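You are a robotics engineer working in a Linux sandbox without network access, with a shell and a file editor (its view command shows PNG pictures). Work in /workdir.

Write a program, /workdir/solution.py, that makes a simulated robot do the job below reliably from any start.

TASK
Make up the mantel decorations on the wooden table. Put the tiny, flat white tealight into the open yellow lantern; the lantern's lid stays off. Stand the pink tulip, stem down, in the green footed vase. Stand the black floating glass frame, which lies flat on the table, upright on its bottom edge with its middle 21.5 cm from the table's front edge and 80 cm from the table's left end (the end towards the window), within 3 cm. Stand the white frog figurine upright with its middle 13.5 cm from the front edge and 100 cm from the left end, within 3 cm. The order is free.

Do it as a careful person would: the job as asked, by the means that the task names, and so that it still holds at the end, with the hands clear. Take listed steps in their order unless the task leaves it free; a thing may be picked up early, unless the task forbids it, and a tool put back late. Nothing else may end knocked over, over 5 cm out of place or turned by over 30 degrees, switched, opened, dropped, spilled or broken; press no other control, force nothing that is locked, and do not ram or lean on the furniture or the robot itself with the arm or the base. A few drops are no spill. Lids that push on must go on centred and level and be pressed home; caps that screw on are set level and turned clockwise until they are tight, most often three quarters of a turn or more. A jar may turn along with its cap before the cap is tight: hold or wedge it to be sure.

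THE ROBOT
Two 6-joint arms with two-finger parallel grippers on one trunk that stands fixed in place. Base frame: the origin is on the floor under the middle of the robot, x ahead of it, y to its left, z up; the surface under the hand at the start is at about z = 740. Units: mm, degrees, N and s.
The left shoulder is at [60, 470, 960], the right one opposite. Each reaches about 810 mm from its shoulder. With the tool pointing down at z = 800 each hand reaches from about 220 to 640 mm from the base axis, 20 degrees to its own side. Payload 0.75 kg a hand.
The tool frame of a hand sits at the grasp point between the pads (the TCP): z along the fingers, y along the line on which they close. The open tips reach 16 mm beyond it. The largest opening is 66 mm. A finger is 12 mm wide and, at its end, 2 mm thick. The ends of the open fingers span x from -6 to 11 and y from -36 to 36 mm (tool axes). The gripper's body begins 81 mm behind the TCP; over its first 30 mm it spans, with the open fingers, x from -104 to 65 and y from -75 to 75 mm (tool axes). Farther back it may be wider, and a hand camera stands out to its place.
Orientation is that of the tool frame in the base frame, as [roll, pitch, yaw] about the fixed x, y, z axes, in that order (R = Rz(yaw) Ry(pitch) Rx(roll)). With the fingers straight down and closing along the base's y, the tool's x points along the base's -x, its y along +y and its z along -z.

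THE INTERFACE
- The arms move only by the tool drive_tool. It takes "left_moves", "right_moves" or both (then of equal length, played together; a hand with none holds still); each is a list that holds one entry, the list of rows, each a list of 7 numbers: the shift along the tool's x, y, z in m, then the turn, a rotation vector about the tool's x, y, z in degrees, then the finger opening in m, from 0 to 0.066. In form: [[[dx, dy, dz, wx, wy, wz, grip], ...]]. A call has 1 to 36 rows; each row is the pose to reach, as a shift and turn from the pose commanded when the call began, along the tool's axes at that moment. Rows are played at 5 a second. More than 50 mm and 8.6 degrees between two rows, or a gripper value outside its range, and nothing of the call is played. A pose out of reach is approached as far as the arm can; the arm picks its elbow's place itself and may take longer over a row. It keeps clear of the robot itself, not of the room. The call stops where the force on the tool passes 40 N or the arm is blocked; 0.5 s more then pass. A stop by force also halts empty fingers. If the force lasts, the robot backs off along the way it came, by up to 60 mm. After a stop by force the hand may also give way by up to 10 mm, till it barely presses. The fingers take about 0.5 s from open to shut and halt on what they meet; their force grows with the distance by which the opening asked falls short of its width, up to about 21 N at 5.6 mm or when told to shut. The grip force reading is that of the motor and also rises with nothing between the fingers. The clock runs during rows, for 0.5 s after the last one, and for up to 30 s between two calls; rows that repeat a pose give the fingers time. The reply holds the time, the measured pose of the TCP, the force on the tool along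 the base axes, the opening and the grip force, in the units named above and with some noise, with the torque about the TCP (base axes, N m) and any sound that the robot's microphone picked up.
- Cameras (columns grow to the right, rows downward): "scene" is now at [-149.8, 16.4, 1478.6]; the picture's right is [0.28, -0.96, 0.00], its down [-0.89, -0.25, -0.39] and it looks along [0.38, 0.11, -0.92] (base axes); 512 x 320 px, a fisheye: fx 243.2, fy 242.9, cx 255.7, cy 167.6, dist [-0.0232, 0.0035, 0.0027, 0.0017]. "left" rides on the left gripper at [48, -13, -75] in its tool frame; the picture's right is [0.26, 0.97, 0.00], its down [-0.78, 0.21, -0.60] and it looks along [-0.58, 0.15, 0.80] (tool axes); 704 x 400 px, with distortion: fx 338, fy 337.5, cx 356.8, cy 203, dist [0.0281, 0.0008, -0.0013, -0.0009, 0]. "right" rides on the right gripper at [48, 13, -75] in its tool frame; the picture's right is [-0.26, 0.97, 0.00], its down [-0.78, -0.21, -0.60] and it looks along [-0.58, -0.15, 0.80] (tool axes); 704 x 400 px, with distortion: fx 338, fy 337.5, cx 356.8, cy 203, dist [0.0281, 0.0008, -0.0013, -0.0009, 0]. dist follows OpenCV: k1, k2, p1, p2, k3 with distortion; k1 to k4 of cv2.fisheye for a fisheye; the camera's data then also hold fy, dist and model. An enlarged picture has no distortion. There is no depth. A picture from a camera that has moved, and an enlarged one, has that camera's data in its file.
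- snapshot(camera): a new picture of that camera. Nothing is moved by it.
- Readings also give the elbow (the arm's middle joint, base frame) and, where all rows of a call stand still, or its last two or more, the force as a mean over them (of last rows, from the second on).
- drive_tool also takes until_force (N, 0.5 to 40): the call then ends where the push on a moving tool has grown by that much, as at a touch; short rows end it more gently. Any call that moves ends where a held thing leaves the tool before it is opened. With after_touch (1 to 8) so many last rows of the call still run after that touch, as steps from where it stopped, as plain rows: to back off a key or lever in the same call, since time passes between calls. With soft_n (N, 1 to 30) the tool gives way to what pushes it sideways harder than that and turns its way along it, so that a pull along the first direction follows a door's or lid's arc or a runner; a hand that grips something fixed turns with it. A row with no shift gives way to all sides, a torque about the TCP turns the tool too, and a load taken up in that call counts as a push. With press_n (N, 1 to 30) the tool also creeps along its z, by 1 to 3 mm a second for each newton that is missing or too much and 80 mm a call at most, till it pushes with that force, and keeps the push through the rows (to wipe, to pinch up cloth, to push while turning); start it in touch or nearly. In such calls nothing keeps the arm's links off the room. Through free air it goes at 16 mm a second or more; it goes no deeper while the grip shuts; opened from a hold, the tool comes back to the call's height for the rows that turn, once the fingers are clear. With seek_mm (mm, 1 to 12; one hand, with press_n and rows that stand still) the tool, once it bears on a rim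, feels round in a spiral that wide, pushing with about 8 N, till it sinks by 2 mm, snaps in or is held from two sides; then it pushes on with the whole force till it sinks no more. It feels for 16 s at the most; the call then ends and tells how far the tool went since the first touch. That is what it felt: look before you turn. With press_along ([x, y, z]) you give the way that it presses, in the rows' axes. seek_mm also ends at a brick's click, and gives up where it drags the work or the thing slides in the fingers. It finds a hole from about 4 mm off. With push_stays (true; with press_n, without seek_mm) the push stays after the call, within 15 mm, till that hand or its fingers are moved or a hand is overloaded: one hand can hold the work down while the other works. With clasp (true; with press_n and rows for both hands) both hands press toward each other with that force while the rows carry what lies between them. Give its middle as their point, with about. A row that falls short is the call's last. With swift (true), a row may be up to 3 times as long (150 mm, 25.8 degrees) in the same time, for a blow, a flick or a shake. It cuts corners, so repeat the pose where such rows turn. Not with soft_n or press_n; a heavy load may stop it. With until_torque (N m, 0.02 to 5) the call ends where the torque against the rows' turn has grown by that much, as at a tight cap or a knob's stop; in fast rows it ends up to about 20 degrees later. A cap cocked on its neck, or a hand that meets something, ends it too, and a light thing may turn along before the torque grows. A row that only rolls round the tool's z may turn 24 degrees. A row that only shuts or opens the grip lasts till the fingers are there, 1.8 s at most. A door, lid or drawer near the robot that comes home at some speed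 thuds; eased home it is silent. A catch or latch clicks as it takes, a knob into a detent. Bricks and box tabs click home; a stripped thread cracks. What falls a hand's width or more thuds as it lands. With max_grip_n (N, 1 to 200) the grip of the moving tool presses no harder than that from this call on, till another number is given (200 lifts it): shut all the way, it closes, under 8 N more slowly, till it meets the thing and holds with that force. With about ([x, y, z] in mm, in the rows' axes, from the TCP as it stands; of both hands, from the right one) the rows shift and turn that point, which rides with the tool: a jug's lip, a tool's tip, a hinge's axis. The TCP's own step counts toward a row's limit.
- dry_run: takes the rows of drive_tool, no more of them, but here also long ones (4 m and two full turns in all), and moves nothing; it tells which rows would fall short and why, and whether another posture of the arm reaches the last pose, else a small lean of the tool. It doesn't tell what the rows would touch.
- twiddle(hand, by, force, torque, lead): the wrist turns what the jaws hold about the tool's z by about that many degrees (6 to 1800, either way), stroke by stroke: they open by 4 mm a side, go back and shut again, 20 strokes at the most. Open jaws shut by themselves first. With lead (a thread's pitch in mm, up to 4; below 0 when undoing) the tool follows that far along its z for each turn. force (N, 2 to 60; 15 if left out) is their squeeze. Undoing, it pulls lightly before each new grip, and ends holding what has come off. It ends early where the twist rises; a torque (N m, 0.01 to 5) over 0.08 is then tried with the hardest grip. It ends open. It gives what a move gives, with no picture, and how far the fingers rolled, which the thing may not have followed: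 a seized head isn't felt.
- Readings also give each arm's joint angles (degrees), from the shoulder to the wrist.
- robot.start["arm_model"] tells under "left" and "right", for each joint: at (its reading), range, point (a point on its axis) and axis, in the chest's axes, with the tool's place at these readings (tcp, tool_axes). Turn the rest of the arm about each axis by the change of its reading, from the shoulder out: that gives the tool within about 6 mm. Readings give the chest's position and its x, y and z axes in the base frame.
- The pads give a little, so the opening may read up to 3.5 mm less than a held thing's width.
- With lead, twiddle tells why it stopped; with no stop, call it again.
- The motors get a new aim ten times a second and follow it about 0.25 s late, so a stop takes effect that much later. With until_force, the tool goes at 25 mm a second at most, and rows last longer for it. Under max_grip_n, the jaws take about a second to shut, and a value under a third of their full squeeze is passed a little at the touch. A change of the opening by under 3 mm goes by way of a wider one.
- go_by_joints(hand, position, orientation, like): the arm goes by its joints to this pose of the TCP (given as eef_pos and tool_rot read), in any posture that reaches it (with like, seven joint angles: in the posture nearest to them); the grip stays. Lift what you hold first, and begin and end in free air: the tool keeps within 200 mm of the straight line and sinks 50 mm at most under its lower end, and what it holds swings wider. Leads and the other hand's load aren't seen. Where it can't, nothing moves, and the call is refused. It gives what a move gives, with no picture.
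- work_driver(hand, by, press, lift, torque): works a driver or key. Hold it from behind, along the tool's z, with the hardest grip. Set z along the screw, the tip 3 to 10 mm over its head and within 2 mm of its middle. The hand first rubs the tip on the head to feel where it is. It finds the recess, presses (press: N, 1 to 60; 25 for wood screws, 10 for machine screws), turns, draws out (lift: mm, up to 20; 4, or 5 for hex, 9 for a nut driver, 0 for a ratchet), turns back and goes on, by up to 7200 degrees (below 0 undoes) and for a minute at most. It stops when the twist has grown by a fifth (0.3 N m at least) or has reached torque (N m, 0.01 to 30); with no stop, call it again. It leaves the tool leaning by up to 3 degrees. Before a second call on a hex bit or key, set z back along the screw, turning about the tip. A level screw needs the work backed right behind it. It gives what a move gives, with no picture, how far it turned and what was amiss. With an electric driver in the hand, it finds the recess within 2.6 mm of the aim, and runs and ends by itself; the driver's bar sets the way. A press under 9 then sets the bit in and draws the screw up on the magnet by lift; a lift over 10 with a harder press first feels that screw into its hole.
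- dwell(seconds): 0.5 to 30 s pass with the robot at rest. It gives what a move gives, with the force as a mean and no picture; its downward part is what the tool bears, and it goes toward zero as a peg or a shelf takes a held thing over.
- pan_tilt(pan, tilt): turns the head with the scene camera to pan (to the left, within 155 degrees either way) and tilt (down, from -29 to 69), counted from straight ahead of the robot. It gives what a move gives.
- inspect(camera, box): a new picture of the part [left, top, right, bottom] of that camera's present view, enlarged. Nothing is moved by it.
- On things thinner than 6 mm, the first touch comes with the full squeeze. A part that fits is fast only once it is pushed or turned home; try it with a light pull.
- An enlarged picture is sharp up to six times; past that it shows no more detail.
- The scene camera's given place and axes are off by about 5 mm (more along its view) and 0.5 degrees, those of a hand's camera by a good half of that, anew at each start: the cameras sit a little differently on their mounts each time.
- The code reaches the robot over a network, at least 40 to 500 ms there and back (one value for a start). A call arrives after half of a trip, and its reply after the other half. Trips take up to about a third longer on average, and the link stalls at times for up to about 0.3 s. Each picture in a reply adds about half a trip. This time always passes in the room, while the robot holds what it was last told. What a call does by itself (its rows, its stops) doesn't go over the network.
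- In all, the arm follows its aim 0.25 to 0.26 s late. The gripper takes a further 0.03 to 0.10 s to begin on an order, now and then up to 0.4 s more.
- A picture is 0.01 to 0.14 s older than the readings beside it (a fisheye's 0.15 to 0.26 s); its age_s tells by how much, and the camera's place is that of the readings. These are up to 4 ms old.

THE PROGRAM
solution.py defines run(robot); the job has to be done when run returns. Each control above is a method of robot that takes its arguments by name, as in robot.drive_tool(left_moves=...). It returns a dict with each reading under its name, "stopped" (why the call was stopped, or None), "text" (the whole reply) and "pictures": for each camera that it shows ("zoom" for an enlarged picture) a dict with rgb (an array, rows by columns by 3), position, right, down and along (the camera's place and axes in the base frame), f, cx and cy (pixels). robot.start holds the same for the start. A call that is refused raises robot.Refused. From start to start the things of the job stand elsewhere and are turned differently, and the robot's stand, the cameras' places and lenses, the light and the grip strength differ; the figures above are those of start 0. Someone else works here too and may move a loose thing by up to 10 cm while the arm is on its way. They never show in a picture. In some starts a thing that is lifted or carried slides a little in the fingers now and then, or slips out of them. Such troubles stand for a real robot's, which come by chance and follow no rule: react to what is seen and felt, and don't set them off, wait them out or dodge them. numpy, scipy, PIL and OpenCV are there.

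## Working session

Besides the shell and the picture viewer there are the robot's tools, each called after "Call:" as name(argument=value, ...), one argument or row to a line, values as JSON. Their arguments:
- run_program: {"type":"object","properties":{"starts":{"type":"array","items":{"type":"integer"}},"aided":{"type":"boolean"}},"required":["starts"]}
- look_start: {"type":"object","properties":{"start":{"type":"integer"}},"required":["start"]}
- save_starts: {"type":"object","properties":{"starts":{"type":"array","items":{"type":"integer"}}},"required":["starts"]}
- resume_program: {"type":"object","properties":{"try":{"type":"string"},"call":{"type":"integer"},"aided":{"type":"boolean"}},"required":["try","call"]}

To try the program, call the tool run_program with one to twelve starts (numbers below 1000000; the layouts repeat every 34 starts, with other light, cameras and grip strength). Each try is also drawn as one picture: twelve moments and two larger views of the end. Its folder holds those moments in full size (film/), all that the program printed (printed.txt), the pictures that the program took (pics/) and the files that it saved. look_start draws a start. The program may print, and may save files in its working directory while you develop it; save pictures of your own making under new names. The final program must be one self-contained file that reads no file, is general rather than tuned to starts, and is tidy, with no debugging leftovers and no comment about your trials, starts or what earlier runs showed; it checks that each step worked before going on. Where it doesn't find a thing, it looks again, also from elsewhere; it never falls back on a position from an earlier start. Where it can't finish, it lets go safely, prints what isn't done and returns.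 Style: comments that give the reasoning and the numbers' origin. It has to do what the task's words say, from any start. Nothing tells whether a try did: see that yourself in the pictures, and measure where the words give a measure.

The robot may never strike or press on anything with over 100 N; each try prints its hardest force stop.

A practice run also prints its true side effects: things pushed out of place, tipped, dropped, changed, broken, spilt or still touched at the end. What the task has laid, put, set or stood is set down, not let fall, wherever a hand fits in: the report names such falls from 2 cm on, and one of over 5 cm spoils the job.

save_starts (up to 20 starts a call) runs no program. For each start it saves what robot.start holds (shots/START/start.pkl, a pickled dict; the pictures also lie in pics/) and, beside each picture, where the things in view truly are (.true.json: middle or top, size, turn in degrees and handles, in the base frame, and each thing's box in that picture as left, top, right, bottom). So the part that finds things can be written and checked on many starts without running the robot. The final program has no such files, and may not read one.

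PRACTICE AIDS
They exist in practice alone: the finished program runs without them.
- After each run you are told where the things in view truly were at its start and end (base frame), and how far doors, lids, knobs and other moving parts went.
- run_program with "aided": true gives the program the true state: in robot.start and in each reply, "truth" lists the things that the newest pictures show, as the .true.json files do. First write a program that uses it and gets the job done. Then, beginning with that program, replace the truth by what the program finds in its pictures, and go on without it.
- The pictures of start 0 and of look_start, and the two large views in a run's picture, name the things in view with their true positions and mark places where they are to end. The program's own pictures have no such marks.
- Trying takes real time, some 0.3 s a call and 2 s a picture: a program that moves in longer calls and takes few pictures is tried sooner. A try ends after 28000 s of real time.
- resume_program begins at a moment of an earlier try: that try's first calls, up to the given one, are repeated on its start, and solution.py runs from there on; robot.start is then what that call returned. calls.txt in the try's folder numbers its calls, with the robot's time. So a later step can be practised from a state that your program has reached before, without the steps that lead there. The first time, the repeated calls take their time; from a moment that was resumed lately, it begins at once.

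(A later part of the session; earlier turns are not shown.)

```bash
cd /workdir && cat src/e_plans.py
```

```text
# The task's places: mm from the front edge and from the left end.
FRAME_PLACE = (215, 800)
FROG_PLACE = (135, 1000)
BLOOM_OPENING = 44.0   # 7 mm on each side of the bloom
LEG_OPENING = 36.0     # and of the frog's knee


class NoRoom(Trouble):
    """No grasp leaves the hand enough room."""


class Pick(NamedTuple):
    """How to take a thing up."""

    side: str
    grasp: Pose      # of the tool, in the thing's frame
    opening: float   # to come in with
    way: Way
    merit: float


def sides_by_nearness(point):
    return sorted(MIRROR, key=lambda side: norm(shoulder(side) - point))


def choose_pick(scene, thing, opening, grasp_sets, placing, hope=ROOMY - 2):
    """The pick with the most room both for taking a thing and for what follows.

    `grasp_sets` holds (cost, grasps); the grasps of a set are alike for what follows.
    placing(pick) gives the merit of that, which is `hope` at best, or None.
    """
    best = None
    for rank, side in enumerate(sides_by_nearness(thing.pose.position)):
        mover = Mover(scene, side, opening, [thing])
        for cost, grasps in sorted(grasp_sets, key=lambda entry: entry[0]):
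            cost += 4 * rank
            if best is not None and ROOMY - 2 + hope - cost <= best.merit:
                break
            way = mover.best_way([(thing.pose @ grasp, 0) for grasp in grasps])
            if way is None or best is not None and way.merit + hope - cost <= best.merit:
                continue
            pick = Pick(side, thing.pose.inverse() @ way.pose, opening, way, way.merit - cost)
            merit = placing(pick)
            if merit is not None and (best is None or pick.merit + merit > best.merit):
                best = pick._replace(merit=pick.merit + merit)
    if best is None:
        raise NoRoom(f"no hand has room to take the {thing.name} to its place")
    return best


def cramped(scene, planner):
    """Whether a pick would leave less than 7 mm: the hand and the things are each known to 3 mm."""
    try:
        return planner(scene).way.gap < 7
    except NoRoom:
        return True


def pinch(tips, axes):
    """The tool's pose with its fingertips' middle at a point."""
    return Pose(np.asarray(tips, float) - FINGERTIP * axes[:, 2], axes)


def corner_dip(lean):
    """How far a leaning fingertip's corner reaches past its middle; it is 10 to 12 mm wide."""
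    return 6 * abs(np.sin(np.radians(lean)))


def hiding(scene, tool):
    """The cost, up to 5 mm of gap, of a hand that reaches in from the head's side and so hides its load."""
    return 20 * max(0, unit(tool.axes[:2, 2]) @ unit((tool.position - scene.eyes.whole.position)[:2]) - 0.75)


def tealight_pick(scene):
    """From above with the tips 3 mm off the table. A lean at the pick is the lean at the lantern."""
    grasp_sets = [(0.12 * abs(lean), [pinch(UP * (3 + corner_dip(lean)), rot_z(yaw) @ rot_y(lean) @ DOWN)
                                      for yaw in range(0, 360, 15)])
                  for lean in (0, 10, -10, 20, -20, 30, -30)]

    def placing(pick):
        way = tealight_drop(scene, pick.side, pick.grasp)
        return way and way.merit

    return choose_pick(scene, scene.tealight, 56, grasp_sets, placing)


def tealight_drop(scene, side, grasp):
    """The hand does not fit into the lantern: the tealight goes level, as deep as the fingers go."""
    rim = scene.lantern.pose.position + UP * LANTERN.height
    options = [(Pose(rim - UP * depth, rot_z(spin)) @ grasp, 0.45 * (25 - depth))
               for depth in (25, 15, 5) for spin in range(0, 360, 15)]
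    return Mover(scene, side, 2 * TEALIGHT.radius + 6, (), scene.tealight, grasp).best_way(options)


def tulip_pick(scene):
    """By the bloom: the stem below the leaves goes deep into the vase, and between them fingers catch.

    The tips go as far past the bloom's middle as the table allows, 11 mm at the most.
    """
    tulip = scene.tulip
    level = rot_z(heading(tulip.pose.axes[:, 0]))
    grasp_sets = []
    for along, lean, roll, flip in product((0, -7), (0, 10, -10, 20, -20, 30), (0, 8, -8, 15, -15), (0, 180)):
        pose = pinch(tulip.pose.apply([along, 0, 0]), level @ rot_x(roll) @ rot_y(-lean) @ rot_z(flip) @ DOWN)
        lowest = min(pose.apply(finger)[:, 2].min() for finger in both_fingers(FINGER[0], BLOOM_OPENING))
        past = min(11, (lowest - TABLE_Z - 1.5) / -pose.axes[2, 2])
        if past > 5.5:
            grasp_sets.append((0.1 * abs(lean) + 0.25 * abs(roll) - 0.3 * along,
                               [tulip.pose.inverse() @ backed_off(pose, -past)]))

    def placing(pick):
        if pick.side != sides_by_nearness(scene.vase.pose.position)[0]:   # the other hand is to watch
            return None
        way = tulip_insertion(scene, pick.side, pick.grasp)
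        return way and way.merit

    return choose_pick(scene, tulip, BLOOM_OPENING, grasp_sets, placing)


def tulip_insertion(scene, side, grasp):
    """Straight down till the stem's end is 2 mm over the vase's floor, the leaves centred in the neck."""
    floor = scene.vase.pose.position + UP * (VASE_FLOOR + 2)
    upright = Pose(np.array([0, 5, -STEM_END[0]]), rot_y(-90))
    releaser = Mover(scene, side, WIDE, [scene.tulip])
    options = []
    for spin in range(0, 360, 10):
        pose = Pose(floor, rot_z(spin)) @ upright @ grasp
        q = inverse(side, *pose, PARK)
        back = None if q is None else releaser.trace(q, [backed_off(pose, 70)])
        if back is not None and back[1] >= TIGHT:
            options.append((pose, max(0, ROOMY - back[1]) + hiding(scene, pose)))
    return Mover(scene, side, 30, [scene.vase], scene.tulip, grasp).best_way(options, [UP])


def laying(scene, thing, side, grasp, opening, spots):
    """The way down to the best of some (pose on the table, cost) for a held thing."""
    options = [(pose @ grasp, cost + hiding(scene, pose @ grasp) * (thing is scene.frog)) for pose, cost in spots]
    return Mover(scene, side, opening, (), thing, grasp).best_way(options)


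def pick_to_lay(scene, thing, opening, grasp_sets, spots):
    def placing(pick):
        way = laying(scene, thing, pick.side, pick.grasp, opening, spots)
        return way and way.merit

    return choose_pick(scene, thing, opening, grasp_sets, placing)


def berths(scene, thing, start, side, grasps):
    """Spots where a thing, lying as at `start`, leaves room to spare for one of some grasps."""
    taker = Mover(scene, side, WIDE, [thing])
    lying = start.shifted(-at_height(start.position, TABLE_Z))
    spots = []
    for depth, from_left, yaw in product(range(40, 281, 40), range(100, 1400, 50), range(0, 360, 30)):
        pose = Pose(scene.on_table(depth, from_left), rot_z(yaw)) @ lying
        points = pose.apply(thing.shape.points[::8])
        depths = scene.table.local(points)[:, 0]
        if depths.min() < 20 or depths.max() > 280 or scene.room(points, thing).min() < ROOMY:
            continue
        postures = [inverse(side, *pose @ grasp, PARK) for grasp in grasps]
        room = max((min(taker.gaps(q)[0], 30) - posture_cost(q) for q in postures if q is not None), default=0)
        if room > 10:
            spots.append((pose, (30 - room) / 2 + 0.02 * norm(pose.position - start.position)))
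    return sorted(spots, key=lambda spot: spot[1])[:80]


def tulip_berths(scene, start):
    level = Pose(start.position + 4 * UP, rot_z(heading(start.axes[:, 0])))
    grasps = [start.inverse() @ level @ Pose(np.zeros(3), rot_z(flip) @ DOWN) for flip in (0, 180)]
    return berths(scene, scene.tulip, start, sides_by_nearness(scene.vase.pose.position)[0], grasps)


def stem_pick(scene):
    """By the bare stem, to lay the tulip elsewhere. It lies so low that the tips go to the table."""
    tulip = scene.tulip
    level = rot_z(heading(tulip.pose.axes[:, 0]))
    grasp_sets = []
    for along in (-150, -170, -190, -210):   # the nearer to the bloom, the better it is balanced
        spot = tulip.pose.apply([along, np.interp(along, *np.array(STEM).T[:2]), 0])
        for lean in (0, 15, -15, 30, 45):
            tips = at_height(spot, TABLE_Z + corner_dip(lean))
            grasp_sets.append((0.1 * abs(lean) + 0.08 * (-150 - along),
                               [tulip.pose.inverse() @ pinch(tips, level @ rot_y(-lean) @ rot_z(flip) @ DOWN)
                                for flip in (0, 180)]))
    return pick_to_lay(scene, tulip, 26, grasp_sets, tulip_berths(scene, tulip.pose))


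def frame_pick(scene):
    """The top rail is pinched from the face's side, with one fingertip 2 mm off the glass."""
    x, y, _ = FRAME.HALF
    grasp_sets = [(0.1 * abs(lean) + 0.15 * abs(aside),
                   [pinch((aside, y - FRAME.RAIL / 2, FRAME.GLASS + 2 + corner_dip(lean)),
                          rot_y(lean) @ rot_z(flip) @ DOWN)])
                  for lean in (0, 10, -10, 20, -20, 30, -30) for aside in (0, 25, -25) for flip in (0, 180)]
    return pick_to_carry(scene, scene.frame, 40, grasp_sets, frame_carry)


class Carry(NamedTuple):
    """A low way for a held thing to just above its place, where it is to end, and the merit."""

    path: list
    goal: Pose
    merit: float


def best_carry(scene, side, thing, grasp, width, q, options):
    """The best of (the thing's poses on its way, its goal, cost)."""
    holder, releaser = Mover(scene, side, width, (), thing, grasp), Mover(scene, side, WIDE, [thing])
    best, hope = None, min(holder.gaps(q)[0], ROOMY) - 3
    for poses, goal, cost in sorted(options, key=lambda option: option[2]):
        if best is not None and hope - cost <= best.merit:
            break
        there = holder.trace(q, [pose @ grasp for pose in poses])
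        if there is None or there[1] < TIGHT:
            continue
        away = releaser.trace(there[0][-1], [goal @ grasp, backed_off(goal @ grasp, 50)])
        if away is not None and away[1] >= TIGHT:
            merit = min(there[1], away[1], ROOMY) - cost - max(posture_cost(q) for q in there[0][::3])
            if best is None or merit > best.merit:
                best = Carry(there[0], goal, merit)
    return best


def pick_to_carry(scene, thing, opening, grasp_sets, planner):
    def placing(pick):
        carry = planner(scene, pick.side, pick.grasp, pick.way.path[0], thing.pose)
        return carry and carry.merit

    room = np.clip(scene.room(thing.points(), thing).min(), TIGHT, ROOMY)   # no low way has more than its start
    return choose_pick(scene, thing, opening, grasp_sets, placing, room - 2)


def frame_carry(scene, side, grasp, q, start):
    """Raise the frame about its bottom edge, then take it to its place 6 mm above the table.

    Held by one rail, the frame can hang but not stick out level, so its bottom edge stays on
    the table up to 60 degrees. It slides along its own length only: a sideways drag would turn
    it in the fingers. Sliding keeps the wrist, which ends 22 cm before it, clear of the robot.
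    """
    place = scene.on_table(*FRAME_PLACE)
    across, top = start.axes[:, 0], start.axes[:, 1]
    edge = start.apply(-FRAME.HALF * [0, 1, 1])
    ahead = np.cross(UP, across)
    raised = angle_between(ahead, top)
    wanted = float(np.clip((place - edge) @ ahead + FRAME.HALF[2], 0, 200)) * (raised < 60)
    options = []
    for slide in {wanted, wanted * 0.6, wanted * 0.3}:
        rise = [start.turned(turn(across * (90 - raised) * t), edge)
                .shifted(ahead * slide * t + UP * 6 * np.clip(3 * t - 2, 0, 1)) for t in np.arange(1, 10) / 9]
        for swing in (0, 15, -15, 30, -30):
            goal = Pose(place, scene.table.axes @ rot_z(swing)) @ FRAME.STANDING
            for height, cost in ((6, 0), (130, 8)):   # the second passes over the frog
                over = [pose.shifted(UP * (TABLE_Z + FRAME.HALF[1] + height - pose.position[2]))
                        for pose in (rise[-1], goal)]
                options.append((rise + over + [goal.shifted(UP * 6)], goal,
                                cost + 0.25 * abs(swing) + 0.03 * (wanted - slide)))
    return best_carry(scene, side, scene.frame, grasp, FRAME.RAIL, q, options)


def frog_spots(scene):
    """At its place, best facing the front and with room behind it in case it falls.

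    It leans forwards by 3 degrees, which is the middle of the range that it settles from.
    """
    place = scene.on_table(*FROG_PLACE) + 2 * UP
    behind = skin(box((40, 130), (-50, 60), (25, 25)), 25)
    poses = {yaw: Pose(place, scene.table.axes @ rot_z(yaw) @ rot_y(-3)) for yaw in range(-180, 180, 15)}
    return [(pose, 0.04 * abs(yaw) + 0.2 * max(0, 25 - scene.room(pose.apply(behind), scene.frog).min()))
            for yaw, pose in poses.items()]


def low_carry(spots):
    """A planner that keeps the frog low over the table where the way is free, so that a slip does no harm."""
    def plan(scene, side, grasp, q, start):
        options = [([start.shifted(UP * height), goal.shifted(UP * height), goal.shifted(UP * 15)], goal,
                    cost + 0.08 * (height - 15)) for (goal, cost), height in product(spots, (15, 60, 130, 260))]
        return best_carry(scene, side, scene.frog, grasp, 40, q, options)

    return plan


def frog_pick(scene):
    """By the round head, which is over its centre of mass; best from above, and from the face to the back."""
    grasp_sets = [(0.15 * abs(lean) + min(0.2 * abs(twist), 5),
                   [Pose(FROG_HEAD, rot_z(twist) @ rot_x(lean) @ rot_z(flip) @ DOWN)])
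                  for lean in range(-60, 61, 15) for twist in (0, 20, -20, 90, 55, -55) for flip in (90, -90)]
    return pick_to_carry(scene, scene.frog, WIDE, grasp_sets, low_carry(frog_spots(scene)[::2]))


def lying_frog_grasps(pose, lean, twist=0):
    """By the sides of the head. The hand leans towards the crown, by what it will point down once that is up."""
    crownwards = Pose(pose.apply(FROG_HEAD), rot_z(heading(pose.axes[:, 2]) + twist))
    return [pose.inverse() @ crownwards @ Pose(np.zeros(3), rot_y(lean) @ rot_z(flip) @ DOWN) for flip in (0, 180)]


def frog_raising_pick(scene):
    grasp_sets = [(rank + 0.25 * abs(twist), [grasp]) for rank, lean in enumerate((45, 30, 60, 15, 0))
                  for twist in (0, 15, -15) for grasp in lying_frog_grasps(scene.frog.pose, lean, twist)]
    return pick_to_lay(scene, scene.frog, WIDE, grasp_sets, frog_spots(scene))


def frog_berths(scene, start):
    """Where there is room to stand it up. A turn costs, as the hand has to make it close to the table."""
    spots = berths(scene, scene.frog, start, sides_by_nearness(start.position)[0], lying_frog_grasps(start, 15))
    return [(pose, cost + 0.03 * norm(turn_vector(pose.axes @ start.axes.T))) for pose, cost in spots][:30]


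def frog_leg_pick(scene):
    """By the folded leg, which is on top when the frog lies on its back, to pull it out of a tight spot."""
    pose = scene.frog.pose
    level = rot_z(heading(pose.axes[:, 2]) + 90)
    fingers = np.concatenate(both_fingers(FINGER_SKIN, LEG_OPENING))
    grasp_sets = []
    for spot, lean, roll, flip in product(FROG_LEG, range(-45, 46, 15), (0, 15, -15, 30, -30), (0, 180)):
        grasp = pose.inverse() @ backed_off(pinch(pose.apply(spot), level @ rot_x(roll) @ rot_y(lean) @ rot_z(flip) @ DOWN), -9)
        if FROG.distance(grasp.apply(fingers)).min() > 1.5:
            grasp_sets.append((0.1 * abs(lean) + 0.2 * abs(roll), [grasp]))
    return pick_to_carry(scene, scene.frog, LEG_OPENING, grasp_sets, low_carry(frog_berths(scene, pose)))


def viewpoint(scene, side, eye, point):
    """The way to where the hand camera is at `eye` and sees a point.

    It sees from 5 to 66 degrees off the fingers, and past their tips from 35 degrees on.
    """
    sight = point - eye
    aim = rot_z(heading(sight)) @ rot_y(angle_between(sight, UP))
    options = [(Pose(eye, aim @ rot_z(roll) @ rot_y(off)) @ Pose(-HAND_CAMERA), 0.1 * (48 - off))
               for off in (48, 30, 15) for roll in range(0, 360, 30)]
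    return Mover(scene, side, WIDE).best_way(options, [UP])
```

```bash
cd /workdir && cat src/f_job.py
```

```text
# --------------------------------------------------------------------- job

# The tealight comes before the tall tulip, and the frame lies on the frog's place.
STEPS = ("the tealight into the lantern", "the tulip into the vase", "the frame upright at its place",
         "the frog at its place")


def get_ready(robot):
    """Park the arms, then calibrate them and the cameras on the table's grain."""
    arms = {side: Arm(robot, side) for side in MIRROR}
    for arm in arms.values():
        arm.anchor()
        arm.follow(joint_line(arm.q, PARK))
    eyes = Eyes(robot, arms)
    eyes.survey()
    for side, arm in arms.items():
        matched = 0
        for tcp, lean, spin in SIGHTS[side]:
            arm.follow(joint_line(arm.q, inverse(side, np.array(tcp, float), turn(lean) @ rot_z(spin) @ DOWN, arm.q)))
            matched += eyes.sight(arm, eyes.hand(arm))
        arm.follow(joint_line(arm.q, PARK))
        if matched < 3:   # fewer do not tell six zero errors from the camera's mounting
            raise Trouble(f"the {side} hand camera could not be calibrated")
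    if eyes.calibrate() > 3:
        raise Trouble("the cameras do not agree about the table")
    return eyes


class Hold:
    """A thing in a hand."""

    def __init__(self, scene, arm, thing, opening):
        self.scene, self.arm, self.thing, self.opening = scene, arm, thing, opening
        self.width, self.source = arm.width, thing.pose
        self.grasp = thing.pose.inverse() @ arm.pose
        thing.resting, arm.trail = False, [arm.q]

    def mover(self, spared=()):
        return Mover(self.scene, self.arm.side, self.width + 6, spared, self.thing, self.grasp)

    @property
    def lost(self):
        return self.arm.width < self.width / 2 - 1

    def follow(self):
        """Check that the thing is still there, and bring its pose up to date."""
        if self.lost:
            raise Trouble(f"the {self.thing.name} has slipped out of the fingers")
        self.thing.pose = self.arm.pose @ self.grasp.inverse()


class Job:
    """The four steps, each with its check, and the moves they are made of."""

    def __init__(self, eyes):
        self.arms, self.scene = eyes.arms, Scene(eyes)
        self.hold = None
        self.worked = False   # whether a hand was at work in this round
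        self.finished = set()

    # Moving

    def leave(self, arm, mover):
        """Get out into open air."""
        if mover.gaps(arm.q)[1] < 30:
            arm.follow(mover.best_out(arm.q).path, 80)

    def go(self, arm, mover, goal):
        """Through open air to some joint angles."""
        self.leave(arm, mover)
        arm.follow(mover.route(arm.q, goal), 120 if self.hold else 150)
        if np.abs(arm.q - goal).max() > 10:   # rows are tool poses: the wrist may have gone the other way round
            arm.anchor(goal)
        if np.abs(arm.q - goal).max() > 10:
            raise Trouble(f"the {arm.side} arm did not take the planned posture")

    def park(self, but=None):
        for arm in self.arms.values():
            if arm is not but and np.abs(arm.q - PARK).max() > 6:
                self.go(arm, Mover(self.scene, arm.side, arm.width), PARK)

    def come_in(self, arm, mover, way, target, halt, look):
        """Go along a way to its pose, with a look at its start and `halt` steps before its end.

        The way moves along with the target. Returns False where a look calls for a new plan:
        the target was moved, or something else has come too near.
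        """
        planned, known, here = target.pose, set(self.scene.known()), len(way.path) - 1
        aim = np.zeros(3) if target.shape is TULIP else planned.local(way.pose.position)   # the tulip may roll
        for stop in sorted({min(halt, here), 0} - {here} | {0}, reverse=True):
            if not look() or not known <= set(self.scene.known()):
                return False
            change = (Pose(target.pose.apply(aim), turn_on_table(target.shape, planned, target.pose))
                      @ Pose(-planned.apply(aim)))
            poses = [change @ Pose(*forward(arm.side, q)) for q in way.path[here::-1]]
            ahead = mover.trace(arm.q, poses)
            if ahead is None or ahead[1] < min(way.gap, 8) - 3 or norm(poses[0].position - arm.tcp) > 12:
                return False
            last = max(stop, 1)   # the last step may end in a touch, and is not learnt from
            arm.follow(mover.trace(arm.q, poses[:max(here - last, 0) + 1])[0], 70)
            arm.move(poses[max(here - last, 0)], 40, within=1.2)
            here = stop
        arm.move(poses[-1], 30, learn=False)
        return True

    # Finding

    def find(self, *things):
        """Make sure of some things' places: by a close look, a look over the table, then from above."""
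        scene = self.scene
        for thing in things:
            if thing.pose is not None:
                scene.look_round(thing.pose.position, radius=1)
        if all(thing.pose is not None and thing.seen for thing in things):
            return
        self.park()
        scene.look_everywhere()
        for thing in things:
            spots = [scene.on_table(150, from_left) for from_left in range(250, 1500, 200)]
            if thing.pose is not None:
                spots = [thing.pose.position] + sorted(spots, key=lambda spot: norm(spot - thing.pose.position))
            for spot in spots:
                look = None if thing.seen else self.look_down(spot)
                for other in scene.things if look else ():
                    if other is thing or other.pose is None:
                        scene.update(other, [look])
            if not thing.seen:
                raise Trouble(f"the {thing.name} is not to be seen")

    def post(self, side, eye, point):
        """Put a hand camera at `eye`, facing a point; return its arm, or None if it cannot get there."""
        arm, way = self.arms[side], viewpoint(self.scene, side, eye, point)
        if way is None:
            return None
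        self.go(arm, Mover(self.scene, side, WIDE), way.path[-1])
        arm.set_grip(WIDE)
        return arm

    def look_down(self, point):
        """A hand camera's look from 15 cm above the lantern's height; None if no hand gets there."""
        for side in sides_by_nearness(point):
            self.park(but=self.arms[side])
            arm = self.post(side, at_height(point, TABLE_Z + LANTERN.height + 150), point)
            if arm is not None:
                return self.scene.by_hand(arm)
        return None

    def watch_vase(self):
        """Post the far hand high on its own side, where it looks across the head's line of sight."""
        side = sides_by_nearness(self.scene.vase.pose.position)[1]
        watcher = self.post(side, shoulder(side) + [420, 150 * MIRROR[side], 200],
                            self.scene.vase.pose.position + UP * 300)
        if watcher is None:
            raise Trouble("no hand can watch the vase")
        return watcher

    # Taking and letting go

    def take(self, thing, planner, widths, *others):
        """Take a thing up, with a grip of a width within `widths`; `others` are needed for its plan."""
        scene = self.scene
        stance = thing.pose and nearest_rest(thing).axes[2]
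        for _ in range(5):
            self.find(thing, *others)
            if stance is not None and thing is not scene.tulip and angle_between(stance, thing.pose.axes[2]) > 45:
                raise Trouble(f"the {thing.name} has tipped over")
            pick = planner(scene)
            arm, mover = self.arms[pick.side], Mover(scene, pick.side, pick.opening, [thing])
            self.park(but=arm)
            self.go(arm, Mover(scene, pick.side, max(arm.width, pick.opening)), pick.way.path[-1])
            arm.set_grip(pick.opening)

            def look():
                scene.look_round(arm.tcp, arm)
                return thing.pose is not None

            if self.come_in(arm, mover, pick.way, thing, 3, look):
                break
        else:
            raise Trouble(f"the {thing.name} could not be approached")
        if not widths[0] <= arm.set_grip(0) <= widths[1]:
            width = arm.width
            self.open(arm, pick.opening)
            raise Trouble(f"the fingers closed to {width:.0f} mm: that is not the {thing.name}")
        self.hold = Hold(scene, arm, thing, pick.opening)
        return self.hold

    def open(self, arm, opening):
        """Ease the grip first, so that the thing settles between the fingers, then open."""
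        if arm.grip == 0:
            arm.set_grip(arm.width + 5)
            arm.rest()
        for _ in range(3):
            if arm.set_grip(max(opening, arm.grip)) > opening - 4:
                return
        raise Trouble(f"the {arm.side} fingers do not open")

    def release(self, opening, back, resting=True):
        """Let the held thing go and draw the fingers back along themselves."""
        hold, self.hold = self.hold, None
        hold.thing.pose, hold.thing.resting = hold.arm.pose @ hold.grasp.inverse(), resting
        if resting:
            hold.thing.pose = nearest_rest(hold.thing)
        pose = hold.arm.pose
        if not hold.lost:   # opening would knock over what has slipped out
            hold.arm.relax()
            self.open(hold.arm, opening)
        hold.arm.move(backed_off(pose, back), 40, learn=False)

    def bring(self, vessel, planner, halt, look, spared=()):
        """Bring the held thing into a vessel, with new plans while the looks call for them."""
        hold = self.hold
        for _ in range(5):
            if vessel.pose is None:
                self.scene.look_everywhere()
            way = vessel.pose and planner(self.scene, hold.arm.side, hold.grasp)
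            if way is None:
                break
            self.go(hold.arm, hold.mover(), way.path[-1])
            if self.come_in(hold.arm, hold.mover(spared), way, vessel, halt, look):
                hold.follow()
                return way
        raise Trouble(f"the {hold.thing.name} could not be brought to the {vessel.name}")

    def hover(self, spots):
        """Take the held thing through open air to just above the best of some spots; return that spot."""
        hold, arm = self.hold, self.hold.arm
        way = laying(self.scene, hold.thing, arm.side, hold.grasp, hold.opening, spots)
        if way is None:
            raise Trouble(f"there is no room to set the {hold.thing.name} down")
        self.go(arm, hold.mover(), way.path[-1])
        hold.follow()
        arm.follow(way.path[:0:-1], 70)
        arm.move(Pose(*forward(arm.side, way.path[1])), 40, within=1.5)
        return way.pose @ hold.grasp.inverse()

    def carry(self, planner):
        """Take the held thing low over the table to just above its goal; return that goal."""
        hold, arm = self.hold, self.hold.arm
        carry = planner(self.scene, arm.side, hold.grasp, arm.q, hold.source)
        if carry is None:
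            raise Trouble(f"the way for the {hold.thing.name} is blocked")
        arm.follow(carry.path, 60)
        return carry.goal

    def set_down(self, goal, opening, press=3):
        """Aim `press` mm too low, so that the thing touches before it is let go."""
        hold = self.hold
        hold.follow()
        hold.arm.lower((goal @ hold.grasp).shifted(-press * UP))
        self.release(opening, 50)

    def recover(self):
        """After trouble: put back what is still held, the way it came, and get the hands clear."""
        hold = self.hold
        if hold is not None:
            hold.arm.rest()
            try:
                if not hold.lost:
                    hold.arm.follow(hold.arm.trail[::-1], 80, learn=False)
            finally:
                self.release(hold.opening, STEP)
        self.park()
        self.scene.look_everywhere()

    # The steps

    def put_tealight(self):
        scene = self.scene
        hold = self.take(scene.tealight, tealight_pick, (32, 42), scene.lantern)
        arm = hold.arm

        def look():
            hold.follow()
            scene.look_round(arm.tcp, arm, radius=150)
            return scene.lantern.pose is not None

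        way = self.bring(scene.lantern, tealight_drop, 3, look)
        self.hold, scene.tealight.pose = None, scene.lantern.pose
        self.open(arm, hold.width + 5)
        arm.follow(way.path[1:], 70)

    def tealight_done(self):
        scene = self.scene
        if scene.tealight.resting and scene.tealight.pose is not None:
            return False
        self.find(scene.lantern)
        look = self.look_down(scene.lantern.pose.position)
        done = look is not None and scene.tealight_in_lantern(look)
        scene.tealight.resting, scene.tealight.pose = not done, scene.lantern.pose if done else None
        return done

    def look_at_tulip(self, watcher):
        """Measure the held tulip and what is under it; False if it hangs otherwise than was planned."""
        scene, hold = self.scene, self.hold
        hold.follow()
        scene.look_round(hold.arm.tcp, radius=150)
        seen = scene.held_tulip(watcher)
        if seen is None:
            raise Trouble("the tulip is not seen in the fingers")
        # The neck leaves 22 mm round the stem, and half of that may be used up.
        if norm(seen.apply(STEM_END) - scene.tulip.pose.apply(STEM_END)) > 11:
            scene.tulip.pose, hold.grasp = seen, seen.inverse() @ hold.arm.pose
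            return False
        return scene.vase.pose is not None

    def put_tulip(self):
        """Where the hand has no room at the bloom, the tulip is first laid aside by its stem."""
        scene = self.scene
        self.find(scene.tulip, scene.vase)
        if cramped(scene, tulip_pick):
            with suppress(NoRoom):
                hold = self.take(scene.tulip, stem_pick, (0, 8), scene.vase)
                # The tips stay off the table as they open.
                self.set_down(self.hover(tulip_berths(scene, hold.source)), hold.opening, press=-4)
                self.park()
        self.take(scene.tulip, tulip_pick, (10, 36), scene.vase)
        over_rim = int((VASE.height - VASE_FLOOR) / STEP) + 2
        watcher = self.watch_vase()
        self.bring(scene.vase, tulip_insertion, over_rim, lambda: self.look_at_tulip(watcher), [scene.vase])
        self.release(WIDE, 70, resting=False)

    def tulip_done(self):
        scene = self.scene
        if scene.tulip.resting and scene.tulip.pose is not None:
            return False
        self.park(but=self.arms[sides_by_nearness(scene.vase.pose.position)[1]])
        self.find(scene.vase)
        done = scene.tulip_in_vase(self.watch_vase())
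        scene.tulip.resting, scene.tulip.pose = not done, scene.tulip.pose if done else None
        return done

    def stands_at(self, thing, place, upright):
        """Within 18 mm: that leaves 12 of the task's 30 for the errors of the table's edges and the fit."""
        self.park()
        self.find(thing)
        return thing.pose.axes[2, upright] > 0.9 and norm((thing.pose.position - self.scene.on_table(*place))[:2]) < 18

    def put_frame(self):
        self.take(self.scene.frame, frame_pick, (12, 23))
        self.set_down(self.carry(frame_carry), WIDE)

    def frame_done(self):
        return self.stands_at(self.scene.frame, FRAME_PLACE, 1)

    def look_at_frog(self):
        """Measure the held frog if it can be seen; return by how many degrees it has turned in the fingers."""
        hold, frog = self.hold, self.scene.frog
        hold.follow()
        before = frog.pose
        frog.pose = self.scene.held_frog(hold.arm) or before
        hold.grasp = frog.pose.inverse() @ hold.arm.pose
        return norm(turn_vector(frog.pose.axes @ before.axes.T))

    def stand_frog(self, goal):
        """Set the frog down so that it does not rock over backwards as it settles from its forward lean.

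        A finger behind its head lets it down gently. Fingers beside the head do not, so they loosen
        to 1 N and slide down the head: that presses it flat, and their friction takes up the swing.
        """
        hold, arm = self.hold, self.hold.arm
        arm.move(goal.shifted(10 * UP) @ hold.grasp, 40)
        hold.follow()
        arm.lower(goal.shifted(-4 * UP) @ hold.grasp)
        if abs(hold.grasp.axes[0, 1]) < 0.45:
            arm.set_grip(0, squeeze=1)
            arm.move(arm.pose.shifted(-9 * UP), 12, learn=False)
        self.release(WIDE, 50)

    def put_frog(self):
        """A frog that has tipped over is stood up on the way, after a pull to where there is room for that."""
        scene, frog = self.scene, self.scene.frog
        if not stands(frog.pose) and cramped(scene, frog_raising_pick):
            with suppress(NoRoom):
                hold = self.take(frog, frog_leg_pick, (9, 30))
                # It swings about the leg, so that its body is on the table before the hand is down.
                self.set_down(self.carry(low_carry(frog_berths(scene, hold.source))), hold.opening, press=-9)
                self.park()
        if stands(frog.pose):
            self.take(frog, frog_pick, (28, 50))
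            goal = self.carry(low_carry(frog_spots(scene)[::2]))
        else:
            arm = self.take(frog, frog_raising_pick, (28, 50)).arm
            arm.move(backed_off(arm.pose, STEP), 40)
            self.look_at_frog()   # it rolls as the fingers close
            goal = self.hover(frog_spots(scene))
        if self.look_at_frog() > 12:   # more is not made good so close to the table
            goal = self.hover(frog_spots(scene))
            self.look_at_frog()
        self.stand_frog(goal)

    def frog_done(self):
        return self.stands_at(self.scene.frog, FROG_PLACE, 2)

    def work(self):
        """Go over the steps until one round finds them all done."""
        steps = [(self.tealight_done, self.put_tealight), (self.tulip_done, self.put_tulip),
                 (self.frame_done, self.put_frame), (self.frog_done, self.put_frog)]
        self.scene.look_everywhere()
        for tries in (4, 3, 2, 0):
            self.worked = False
            for name, step in zip(STEPS, steps):
                self.see_to(name, *step, tries)
            if not self.worked:
                break
        self.park()

    def see_to(self, name, done, do, tries):
        """Do a step until its check passes, that many times at the most."""
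        self.finished.discard(name)
        for attempt in range(tries + 1):
            try:
                if done():
                    self.finished.add(name)
                    return
                if attempt < tries:
                    self.worked = True
                    do()
            except Trouble as trouble:
                print(f"Putting {name}: {trouble}.")
                self.worked = True
                self.recover()


def run(robot):
    job = None
    try:
        job = Job(get_ready(robot))
        job.work()
    except (Trouble, robot.Refused) as trouble:
        print(f"Stopping: {trouble}.")
    left = [name for name in STEPS if job is None or name not in job.finished]
    print("Not done: putting " + "; ".join(left) + "." if left else "All four decorations are in place.")
```

```bash
cd /workdir && cat src/c_seeing.py
```

```text
# ------------------------------------------------------------------ seeing

def silhouette(view, parts, margin=0):
    """The window of a picture that some convex parts (in pixels) cover, and their mask in it."""
    every = np.concatenate(parts)
    size = np.array(view.rgb.shape[1::-1])
    low = np.clip(np.floor(every.min(0)) - margin, 0, size - 1).astype(int)
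    high = np.clip(np.ceil(every.max(0)) + margin + 1, low + 1, size).astype(int)
    mask = np.zeros((high - low)[::-1], np.uint8)
    for part in parts:   # in sixteenths of a pixel
        cv2.fillConvexPoly(mask, cv2.convexHull(np.round((part - low) * 16).astype(np.int32)), 1, cv2.LINE_8, 4)
    return (slice(low[1], high[1]), slice(low[0], high[0])), mask


def cover(view, parts, grow):
    """Mask of the whole picture for convex parts in the base frame, grown by some pixels."""
    covered = np.zeros(view.rgb.shape[:2], np.uint8)
    ahead = [part[view.depth(part) > 5] for part in parts]
    pixels = [view.pixels(part) for part in ahead if len(part) > 2]
    if pixels:
        window, mask = silhouette(view, pixels)
        covered[window] = mask
    return cv2.dilate(covered, np.ones((2 * grow + 1,) * 2, np.uint8)) > 0


def log_colour(rgb):
    """Red over green, green over blue, and brightness, as logarithms: shade changes only the last."""
    r, g, b = cv2.split(np.log(cv2.GaussianBlur(rgb.astype(np.float32), (0, 0), 0.7) + 4))
    return np.dstack([r - g, g - b, (r + g + b) / 3])


def colour_votes(colour, tone):
    """From -1 (surely not that colour) to 1, for log colours less the wood's.

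    Against the wood, yellow is (+0.1, +1.0), green (-0.45, +0.5), pink (+0.65, -0.4) and
    white (-0.18, -0.24) under any light. Each limit lies about half way.
    """
    red, blue, light = cv2.split(tone)
    margins = {"yellow": [(blue - 0.45) / 0.2, (red + 0.27) / 0.08],
               "green": [(-0.25 - red) / 0.1, (blue + 0.05) / 0.1],
               "pink": [(red - 0.3) / 0.15, (-0.12 - blue) / 0.1],
               "white": [(-0.12 - blue) / 0.06, (-0.04 - red) / 0.05, (red + 0.3) / 0.05, (blue + 0.45) / 0.08,
                         (light + 0.8) / 0.2],
               "black": [(-0.65 - light) / 0.25]}[colour]
    return np.clip(np.minimum.reduce(margins), -1, 1)


class Look:
    """A view with its colours told against the table's wood, and the robot's place in it."""

    def __init__(self, view, wood, robot_parts):
        """`wood` is the camera's last log colour of the table, in case this view shows too little."""
        self.view = view
        self.robot = cover(view, robot_parts, 4)
        self.blank = view.rgb.max(2) == 0
        colours = log_colour(view.rgb)
        red, blue, _ = cv2.split(colours)
        wooden = (abs(red - 0.2) < 0.14) & (abs(blue - 0.25) < 0.13) & cover(view, [TABLE_TOP], 0) & ~self.robot
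        self.wood = np.median(colours[wooden], axis=0) if wood is None or wooden.mean() > 0.15 else wood
        self.tone = colours - self.wood

    def votes(self, shape, others):
        """A map of votes for each of a shape's colours, with 0 where nothing can be told.

        Other things may hide the shape, and they account for their own colours and for white
        (their gloss). The robot accounts for black and white.
        """
        screens = [(self.robot, ["black"])]
        screens += [(cover(self.view, thing.parts(), 2), thing.shape.colours) for thing in others]
        maps = {}
        for colour in shape.colours:
            votes = maps[colour] = colour_votes(colour, self.tone)
            votes[self.blank] = 0
            for screen, colours in screens:
                votes[screen] = 0 if colour in [*colours, "white"] else np.maximum(votes[screen], 0)
        return maps


class Match(NamedTuple):
    """How a pose fits the pictures."""

    pose: Pose
    score: float    # votes within the outline, in square mm
    seen: float     # share of the thing that is in sight, in the best view
    purity: float   # share of that which has the right colour
    spill: float    # share of a band round the outline that has the colour too

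    @property
    def good(self):
        return self.seen > 0.25 and self.purity > 0.72 and self.spill < 0.3


def stands(pose):
    return pose.axes[2, 2] > 0.9


class Fitter:
    """Fits a shape's outline to the colours in some looks."""

    CELL = 4.0   # of the coarse search, in mm: under the thickness of the tulip's stem

    def __init__(self, shape, looks, others):
        self.shape = shape
        self.sources = [(look.view, look.votes(shape, others)) for look in looks]
        self.cuts = np.cumsum([len(points) for _, points in shape.parts])[:-1]

    def _outlines(self, pose, near, band=0.0):
        """For each view and colour: the votes round the outline, its mask, and mm per pixel at `near`."""
        points = pose.apply(self.shape.points)
        for view, maps in self.sources:
            if view.depth(points).min() < 15:   # beside or behind the lens
                continue
            pixel = max(view.depth(near)[0], 15) / view.focal[0]
            parts = np.split(view.pixels(points), self.cuts)
            for colour, votes in maps.items():
                own = [part for part, (tint, _) in zip(parts, self.shape.parts) if tint == colour]
                window, mask = silhouette(view, own, int(band / pixel))
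                yield votes[window], mask, pixel

    def score(self, pose, near):
        """Poses that are compared need one scale, or the one farthest from a camera would win."""
        return sum(cv2.mean(votes, mask)[0] * cv2.countNonZero(mask) * pixel ** 2
                   for votes, mask, pixel in self._outlines(pose, near))

    def best_of(self, poses):
        return max(poses, key=lambda pose: self.score(pose, poses[0].apply(self.shape.middle)))

    def judge(self, pose):
        agree, clash, spilt, around = np.full(4, 1e-6)
        for votes, mask, pixel in self._outlines(pose, pose.apply(self.shape.middle), band=10):
            gap = cv2.distanceTransform(1 - mask, cv2.DIST_L2, 3) * pixel
            inside, band = votes[mask > 0] * pixel ** 2, votes[(gap > 3) & (gap < 10)] * pixel ** 2
            agree += inside[inside > 0].sum()
            clash -= inside[inside < 0].sum()
            spilt += band[band > 0].sum()
            around += np.abs(band).sum()
        seen = 0.0
        for view, maps in self.sources:
            points = pose.apply([point for _, point in self.shape.probes])
            pixels = np.round(view.pixels(points)).astype(int)
            seen = max(seen, np.mean([shown and maps[colour][v, u] != 0 for (colour, _), (u, v), shown
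                                      in zip(self.shape.probes, pixels, view.shows(points))]))
        return Match(pose, agree - clash, seen, agree / (agree + clash), spilt / around)

    def polish(self, pose, moves, about=None, steps=(6, 1.5)):
        """The best pose nearby. Each row of `moves` is a shift and turn worth about 1 mm."""
        def at(x):
            change = x @ moves
            return pose.turned(turn(change[3:]), about).shifted(change[:3])

        x, near = np.zeros(len(moves)), pose.apply(self.shape.middle)
        for step in steps:   # the small pull towards the start keeps what is not seen from drifting
            x = minimize(lambda x: 0.5 * norm(x) - self.score(at(x), near), x, method="Nelder-Mead",
                         options={"initial_simplex": x + np.r_[[0 * x], step * np.eye(len(x))],
                                  "xatol": step / 8, "fatol": np.inf, "maxfev": 50 * len(x)}).x
        return self.judge(at(x))

    def settle(self, pose):
        """Polish a pose by sliding and turning it on the table."""
        moves = [*np.eye(6)[:2]]
        if not self.shape.is_round:
            moves.append(np.r_[0, 0, 0, UP * np.degrees(1 / self.shape.reach)])
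        if self.shape is TULIP:   # it also rolls, and 3 degrees are 1 mm at its leaves
            moves.append(np.r_[0, 0, 0, 3 * pose.axes[:, 0]])
        if self.shape is FROG and not stands(pose):
            return self.polish(pose, np.eye(6)[[0, 1, 3, 4, 5]], pose.apply(FROG_BELLY))
        return self.polish(pose, np.array(moves))

    def sweep(self, low, high, count=3):
        """Try every resting pose in a stretch of the table, coarsely; the best few, polished."""
        pad = int(self.shape.reach / self.CELL) + 2
        size = ((high - low) / self.CELL).astype(int)
        cells = (np.mgrid[-pad:size[0] + pad, -pad:size[1] + pad].reshape(2, -1).T) * self.CELL + low
        layers = {}

        def layer(colour, height):
            """Votes on a level plane; wide patches count little, and hidden ones a little against."""
            if (colour, height) not in layers:
                points = np.c_[cells, np.full(len(cells), TABLE_Z + height)]
                total = sum(sample(maps[colour], view.pixels(points).reshape(*(size + 2 * pad), 2))
                            * (view.depth(points) > 15).reshape(size + 2 * pad) for view, maps in self.sources)
                wide = cv2.GaussianBlur(np.maximum(total, 0), (0, 0), self.shape.girth / self.CELL)
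                layers[colour, height] = total - wide - 0.3 * (total == 0)
            return layers[colour, height]

        best, which, tried = np.full(size, -np.inf), np.zeros(size, int), []
        stride = np.degrees(2.5 * self.CELL / self.shape.reach)
        for rest in self.shape.rests:
            for yaw in [0] if self.shape.is_round else np.arange(0, 360, stride):
                pose = Pose(UP * TABLE_Z, rot_z(yaw)) @ rest
                total = np.zeros(size, np.float32)
                for (colour, _), (x, y, z) in zip(self.shape.probes, pose.apply([p for _, p in self.shape.probes])):
                    i, j = round(x / self.CELL) + pad, round(y / self.CELL) + pad
                    total += layer(colour, 7 * round((z - TABLE_Z) / 7))[i:i + size[0], j:j + size[1]]
                which[total > best] = len(tried)
                best = np.maximum(best, total)
                tried.append(pose)
        matches = []
        for _ in range(count):
            i, j = np.unravel_index(best.argmax(), size)
            matches.append(self.settle(tried[which[i, j]].shifted(at_height(low + self.CELL * np.array([i, j]), 0))))
            best[max(i - 12, 0):i + 13, max(j - 12, 0):j + 13] = -np.inf
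        return matches


def stem_maps(look, near):
    """Where a picture shows something thin and green near a point (0 to 1), and where that can be told.

    Before a green patch that is wider than the leaves, such as the bottle, it cannot.
    """
    pixel = look.view.depth(near)[0] / look.view.focal[0]
    green = patches = np.uint8(colour_votes("green", look.tone) > -0.5)   # so thin a stem blurs into the wall
    for operation, size in ((cv2.MORPH_CLOSE, 12), (cv2.MORPH_OPEN, 30), (cv2.MORPH_DILATE, 10)):
        patches = cv2.morphologyEx(patches, operation,
                                   cv2.getStructuringElement(cv2.MORPH_ELLIPSE, (int(size / pixel) | 1,) * 2))
    thin = np.tanh(3 * cv2.GaussianBlur(np.float32(green > patches), (0, 0), 2.5 / pixel))
    return thin, np.maximum(thin, (patches == 0) & ~look.robot)


def first_step(look, hidden, start, length, width):
    """How far from a pose, along its x, the tone first steps all across a width (y); and how sharply.

    The step is taken over 4 mm and averaged across what shows of the width, 21 cm at the least.
    So grain and single things stay under 0.07, while the table's edges reach 0.2.
    """
    grid = np.mgrid[:length, :width:3, :1].reshape(3, -1).T
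    pixels = look.view.pixels(start.apply(grid)).reshape(length, -1, 2)
    strip, shown = sample(look.tone, pixels), sample(np.float32(~hidden), pixels) > 0.99
    both = shown[:-4] & shown[4:]
    steps = np.clip((strip[:-4] - strip[4:]) * [2, 2, 1], -0.3, 0.3) * both[..., None]
    size = lengths(steps.sum(1)) / np.maximum(both.sum(1), 70)
    if size.max() < 0.11:
        return None, 0
    rows = np.flatnonzero(size > 0.11)[0] + np.arange(-1, 6)
    weights = size.take(rows, mode="clip") ** 2
    return rows @ weights / weights.sum() + 2, weights.sum()


def find_table(look):
    """The pose of the table's front left corner (x inwards, y to the left), from a mosaic.

    Both edges are sought outwards from the middle of the top. Beyond the front edge lies the
    darker wood of the rim; where the table stands close, the robot's plate hides all but its ends.
    """
    def grown(mask):
        return cv2.dilate(np.uint8(mask | look.robot | look.blank), np.ones((5, 5))) > 0

    middle = Pose(np.array([540, 400, TABLE_Z]), rot_z(90))
    vessels = np.maximum(colour_votes("yellow", look.tone), colour_votes("green", look.tone)) > 0
    to_end, _ = first_step(look, grown(vessels), middle, 540, 220)
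    if to_end is None:
        raise Trouble("the table's left end was not seen")
    end = middle.apply([to_end, 110, 0])
    red, blue, _ = cv2.split(look.tone)
    not_wood = grown((red < -0.13) | (red > 0.3) | (blue < -0.16) | (blue > 0.4))
    # The table stands square to the robot, but the calibration may turn the map by a degree.
    starts = [Pose(end, rot_z(180 + yaw)) @ Pose(np.array([0, 8.0, 0])) for yaw in np.arange(-2, 2.01, 0.1)]
    start, to_front, _ = max(((start, *first_step(look, not_wood, start, 270, 1700)) for start in starts),
                             key=lambda found: found[2])
    if to_front is None:
        raise Trouble("the table's front edge was not seen")
    # The rim is rounded and turns dark some 8 mm down, which from the head looks 5 mm nearer.
    return start @ Pose(np.array([to_front - 5, -8, 0]), rot_z(180))


def surroundings(points, margin):
    """Some points, each shifted by a margin both ways along each axis."""
    return np.concatenate([np.add(points, shift) for shift in margin * np.r_[np.eye(3), -np.eye(3)]])


class Thing:
    def __init__(self, name, shape):
        self.name, self.shape = name, shape
        self.pose = None      # None while its place is not known
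        self.seen = False     # whether the last look at it bore the pose out
        self.resting = True   # on the table; if not, it is in a hand or in its vessel

    def parts(self):
        return [self.pose.apply(points) for _, points in self.shape.parts]

    def points(self):
        return self.pose.apply(self.shape.points)


def turn_on_table(shape, old, new):
    """The turn about the vertical from one pose to another; a tulip's roll is left out."""
    return np.eye(3) if shape.is_round else rot_z(heading(new.axes @ shape.pointer) - heading(old.axes @ shape.pointer))


def nearest_rest(thing):
    """The pose of rest on the table that is nearest to the thing's pose."""
    rest = max(thing.shape.rests, key=lambda rest: rest.axes[2] @ thing.pose.axes[2])
    return Pose(at_height(thing.pose.position, TABLE_Z), turn_on_table(thing.shape, rest, thing.pose)) @ rest


class Scene:
    """Where the table and the things are, kept up to date by looking."""

    def __init__(self, eyes):
        self.eyes, self.arms = eyes, eyes.arms
        self.wood = {}
        # The big ones come first: once placed, they account for their pixels.
        self.things = [Thing("lantern", LANTERN), Thing("lid", LID), Thing("vase", VASE), Thing("frame", FRAME),
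                       Thing("frog", FROG), Thing("tulip", TULIP), Thing("tealight", TEALIGHT)]
        self.lantern, _, self.vase, self.frame, self.frog, self.tulip, self.tealight = self.things
        for arm, _, view, *_ in eyes.sightings:   # the hand cameras learn the wood's colour
            self._look(arm.side, view, [])
        self.table = find_table(self._look("scene", mosaic(eyes.tiles), [box(*PLATE.T)]))

    def _look(self, camera, view, robot_parts):
        look = Look(view, self.wood.get(camera), robot_parts)
        self.wood[camera] = look.wood
        return look

    def by_head(self, view):
        parts = [part for arm in self.arms.values() for part in arm_parts(arm)]
        return self._look("scene", view, parts + [box(*PLATE.T)])

    def by_hand(self, arm, points=None):
        parts = [part for each in self.arms.values() for part in arm_parts(each, fingers_only=each is arm)]
        return self._look(arm.side, self.eyes.hand(arm, points), parts + [skin(box(*PLATE.T), 60)])

    def on_table(self, depth, from_left):
        return self.table.apply([depth, -from_left, 0])

    def kept_out(self, point):
        """Whether a point is off the table or among the other things; wall and clock are white too."""
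        depth, from_left, _ = self.table.local(point) * [1, -1, 1]
        return min(depth, from_left - 20) < 0 or any(near + 10 < depth < far and left < from_left < right
                                                     for (near, far), (left, right), _ in KEEP_OUT)

    def known(self):
        return [thing for thing in self.things if thing.pose is not None]

    def room(self, points, but):
        """How far each point is from all that stands on the table, but for one thing."""
        on_table = self.table.local(points) * [1, -1, 1]
        return np.min([thing.shape.distance(thing.pose.local(points)) for thing in self.known() if thing is not but]
                      + [to_box(on_table, *corners) for corners in KEEP_OUT_CORNERS], axis=0)

    def fitter(self, thing, looks, shape=None):
        return Fitter(shape or thing.shape, looks, [other for other in self.known() if other is not thing])

    def update(self, thing, looks):
        """Find a thing on the table in these looks, first where it was, then anywhere."""
        fitter, matches, gone = self.fitter(thing, looks), [], False
        thing.seen = False
        if thing.pose is not None:
            before = fitter.judge(thing.pose)
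            if before.seen < 0.25:   # hidden: nothing speaks against its place
                return
            matches, gone = [fitter.settle(thing.pose)], before.seen > 0.4 and before.purity < 0.5
        if not any(match.good and match.purity > 0.82 for match in matches):
            corners = np.array([self.on_table(-10, 1600), self.on_table(380, 0)])[:, :2]
            matches += fitter.sweep(corners.min(0), corners.max(0))
        matches = [match for match in matches if match.good and not self.kept_out(match.pose.position)]
        if matches:
            thing.pose, thing.seen = max(matches, key=lambda m: m.score * (1 - 2 * m.spill)).pose, True
        elif gone:
            thing.pose = None

    def look_round(self, point, arm=None, radius=260):
        """Look at the things within a radius of a point, by the head and perhaps a hand."""
        near = [thing for thing in self.known() if thing.resting and norm((point - thing.pose.position)[:2]) < radius]
        looks = [self.by_hand(arm)] if arm else []
        zooms = []
        for thing in near:
            if not any(zoom.shows(thing.points(), 20).all() for zoom in zooms):
                zooms.append(self.eyes.zoom(surroundings(thing.points(), 40), 60))
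        looks += [self.by_head(zoom) for zoom in zooms]
        for thing in self.things:
            if thing in near or thing.pose is None:
                self.update(thing, looks)

    def look_everywhere(self):
        looks = [self.by_head(mosaic(self.eyes.scan()))]
        for thing in self.things:
            if thing.resting:
                self.update(thing, looks)

    def from_two_sides(self, points, watcher):
        """Looks by the head and by a hand that watches from the side: one alone shows no depth."""
        return [self.by_head(self.eyes.zoom(points)), self.by_hand(watcher, points)]

    def held_tulip(self, watcher):
        """The tulip's pose, by where its bare stem hangs from the fingers; None if not within 20 degrees."""
        before = self.tulip.pose
        # Half a degree is 2 mm at the stem's end, and a roll by 45 degrees 5 mm at its bend.
        roll, *swing = np.mgrid[-135:181:45, -20:20.1:0.5, -20:20.1:0.5].reshape(3, -1)
        axes = before.axes @ Rotation.from_euler("xyz", np.transpose([roll, *swing]), degrees=True).as_matrix()
        stems = before.position + BARE_STEM @ axes.transpose(0, 2, 1)
        green, told = np.zeros((2, len(stems)))
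        for look in self.from_two_sides(surroundings(self.tulip.points(), 60), watcher):
            pixels = look.view.pixels(stems.reshape(-1, 3)).reshape(8, -1, len(BARE_STEM), 2)
            for total, layer in zip((green, told), stem_maps(look, before.position)):
                total += np.concatenate([sample(layer, part) for part in pixels]).mean(1)
        best = np.argmax(green - 0.015 * np.hypot(*swing) - 0.0005 * abs(roll))   # in doubt it has not moved
        return Pose(before.position, axes[best]) if green[best] > max(0.5, 0.65 * told[best]) else None

    def held_frog(self, arm):
        """The frog's pose in the fingers, where it can swing about its head; None if that is not seen."""
        head = self.frog.pose.apply(FROG_HEAD)
        fitter = self.fitter(self.frog, [self.by_hand(arm), self.by_head(self.eyes.zoom(surroundings([head], 120)))])
        for view, maps in fitter.sources:   # only against the wood: the wall is white, and the frog's underside is not
            maps["white"] *= cover(view, [self.table.apply(CLEAR_TOP)], 0)
        swung = [self.frog.pose.turned(turn(arm.pose.axes[:, 1] * angle), head) for angle in range(-105, 106, 15)]
        match = fitter.polish(fitter.best_of(swung), np.eye(6), head, (8, 4, 2, 1))
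        return match.pose if match.good and norm(match.pose.apply(FROG_HEAD) - head) < 18 else None

    def tulip_in_vase(self, watcher):
        """Whether the bloom is over the vase, a stem's length from its floor.

        The stem leans on the neck, by 20 degrees at the most, and its foot slides the other way.
        """
        floor = self.vase.pose.position + UP * VASE_FLOOR
        upright = Pose(floor - UP * STEM_END[0], rot_y(-90))
        fitter = self.fitter(self.tulip, self.from_two_sides(surroundings([upright.position], 90), watcher), BLOOM)
        leans = [upright.turned(turn((a, b, 0)), floor + UP * 60) for a in range(-24, 25, 4) for b in range(-24, 25, 4)]
        match = fitter.polish(fitter.best_of(leans), np.eye(6)[:3])
        stem = match.pose.position - floor
        if match.good and abs(norm(stem) + STEM_END[0]) < 25 and angle_between(stem, UP) < 25:
            self.tulip.pose = match.pose
        return self.tulip.pose is match.pose

    def tealight_in_lantern(self, look):
        """Whether, seen from above, a disc of nearly the tealight's size hides the yellow floor."""
        grid = np.mgrid[-50:51, -50:51].reshape(2, -1).T
        points = self.lantern.pose.position + np.c_[grid, np.full(len(grid), 20)]
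        pale = np.where(look.robot, np.float32(0), -colour_votes("yellow", look.tone))
        floor = sample(pale, look.view.pixels(points).reshape(101, 101, 2))
        disc = cv2.getStructuringElement(cv2.MORPH_ELLIPSE, (31, 31)).astype(np.float32)
        share = cv2.filter2D(floor, -1, disc / disc.sum()).ravel()
        return share[lengths(grid) < 35].max() > 0.8
```

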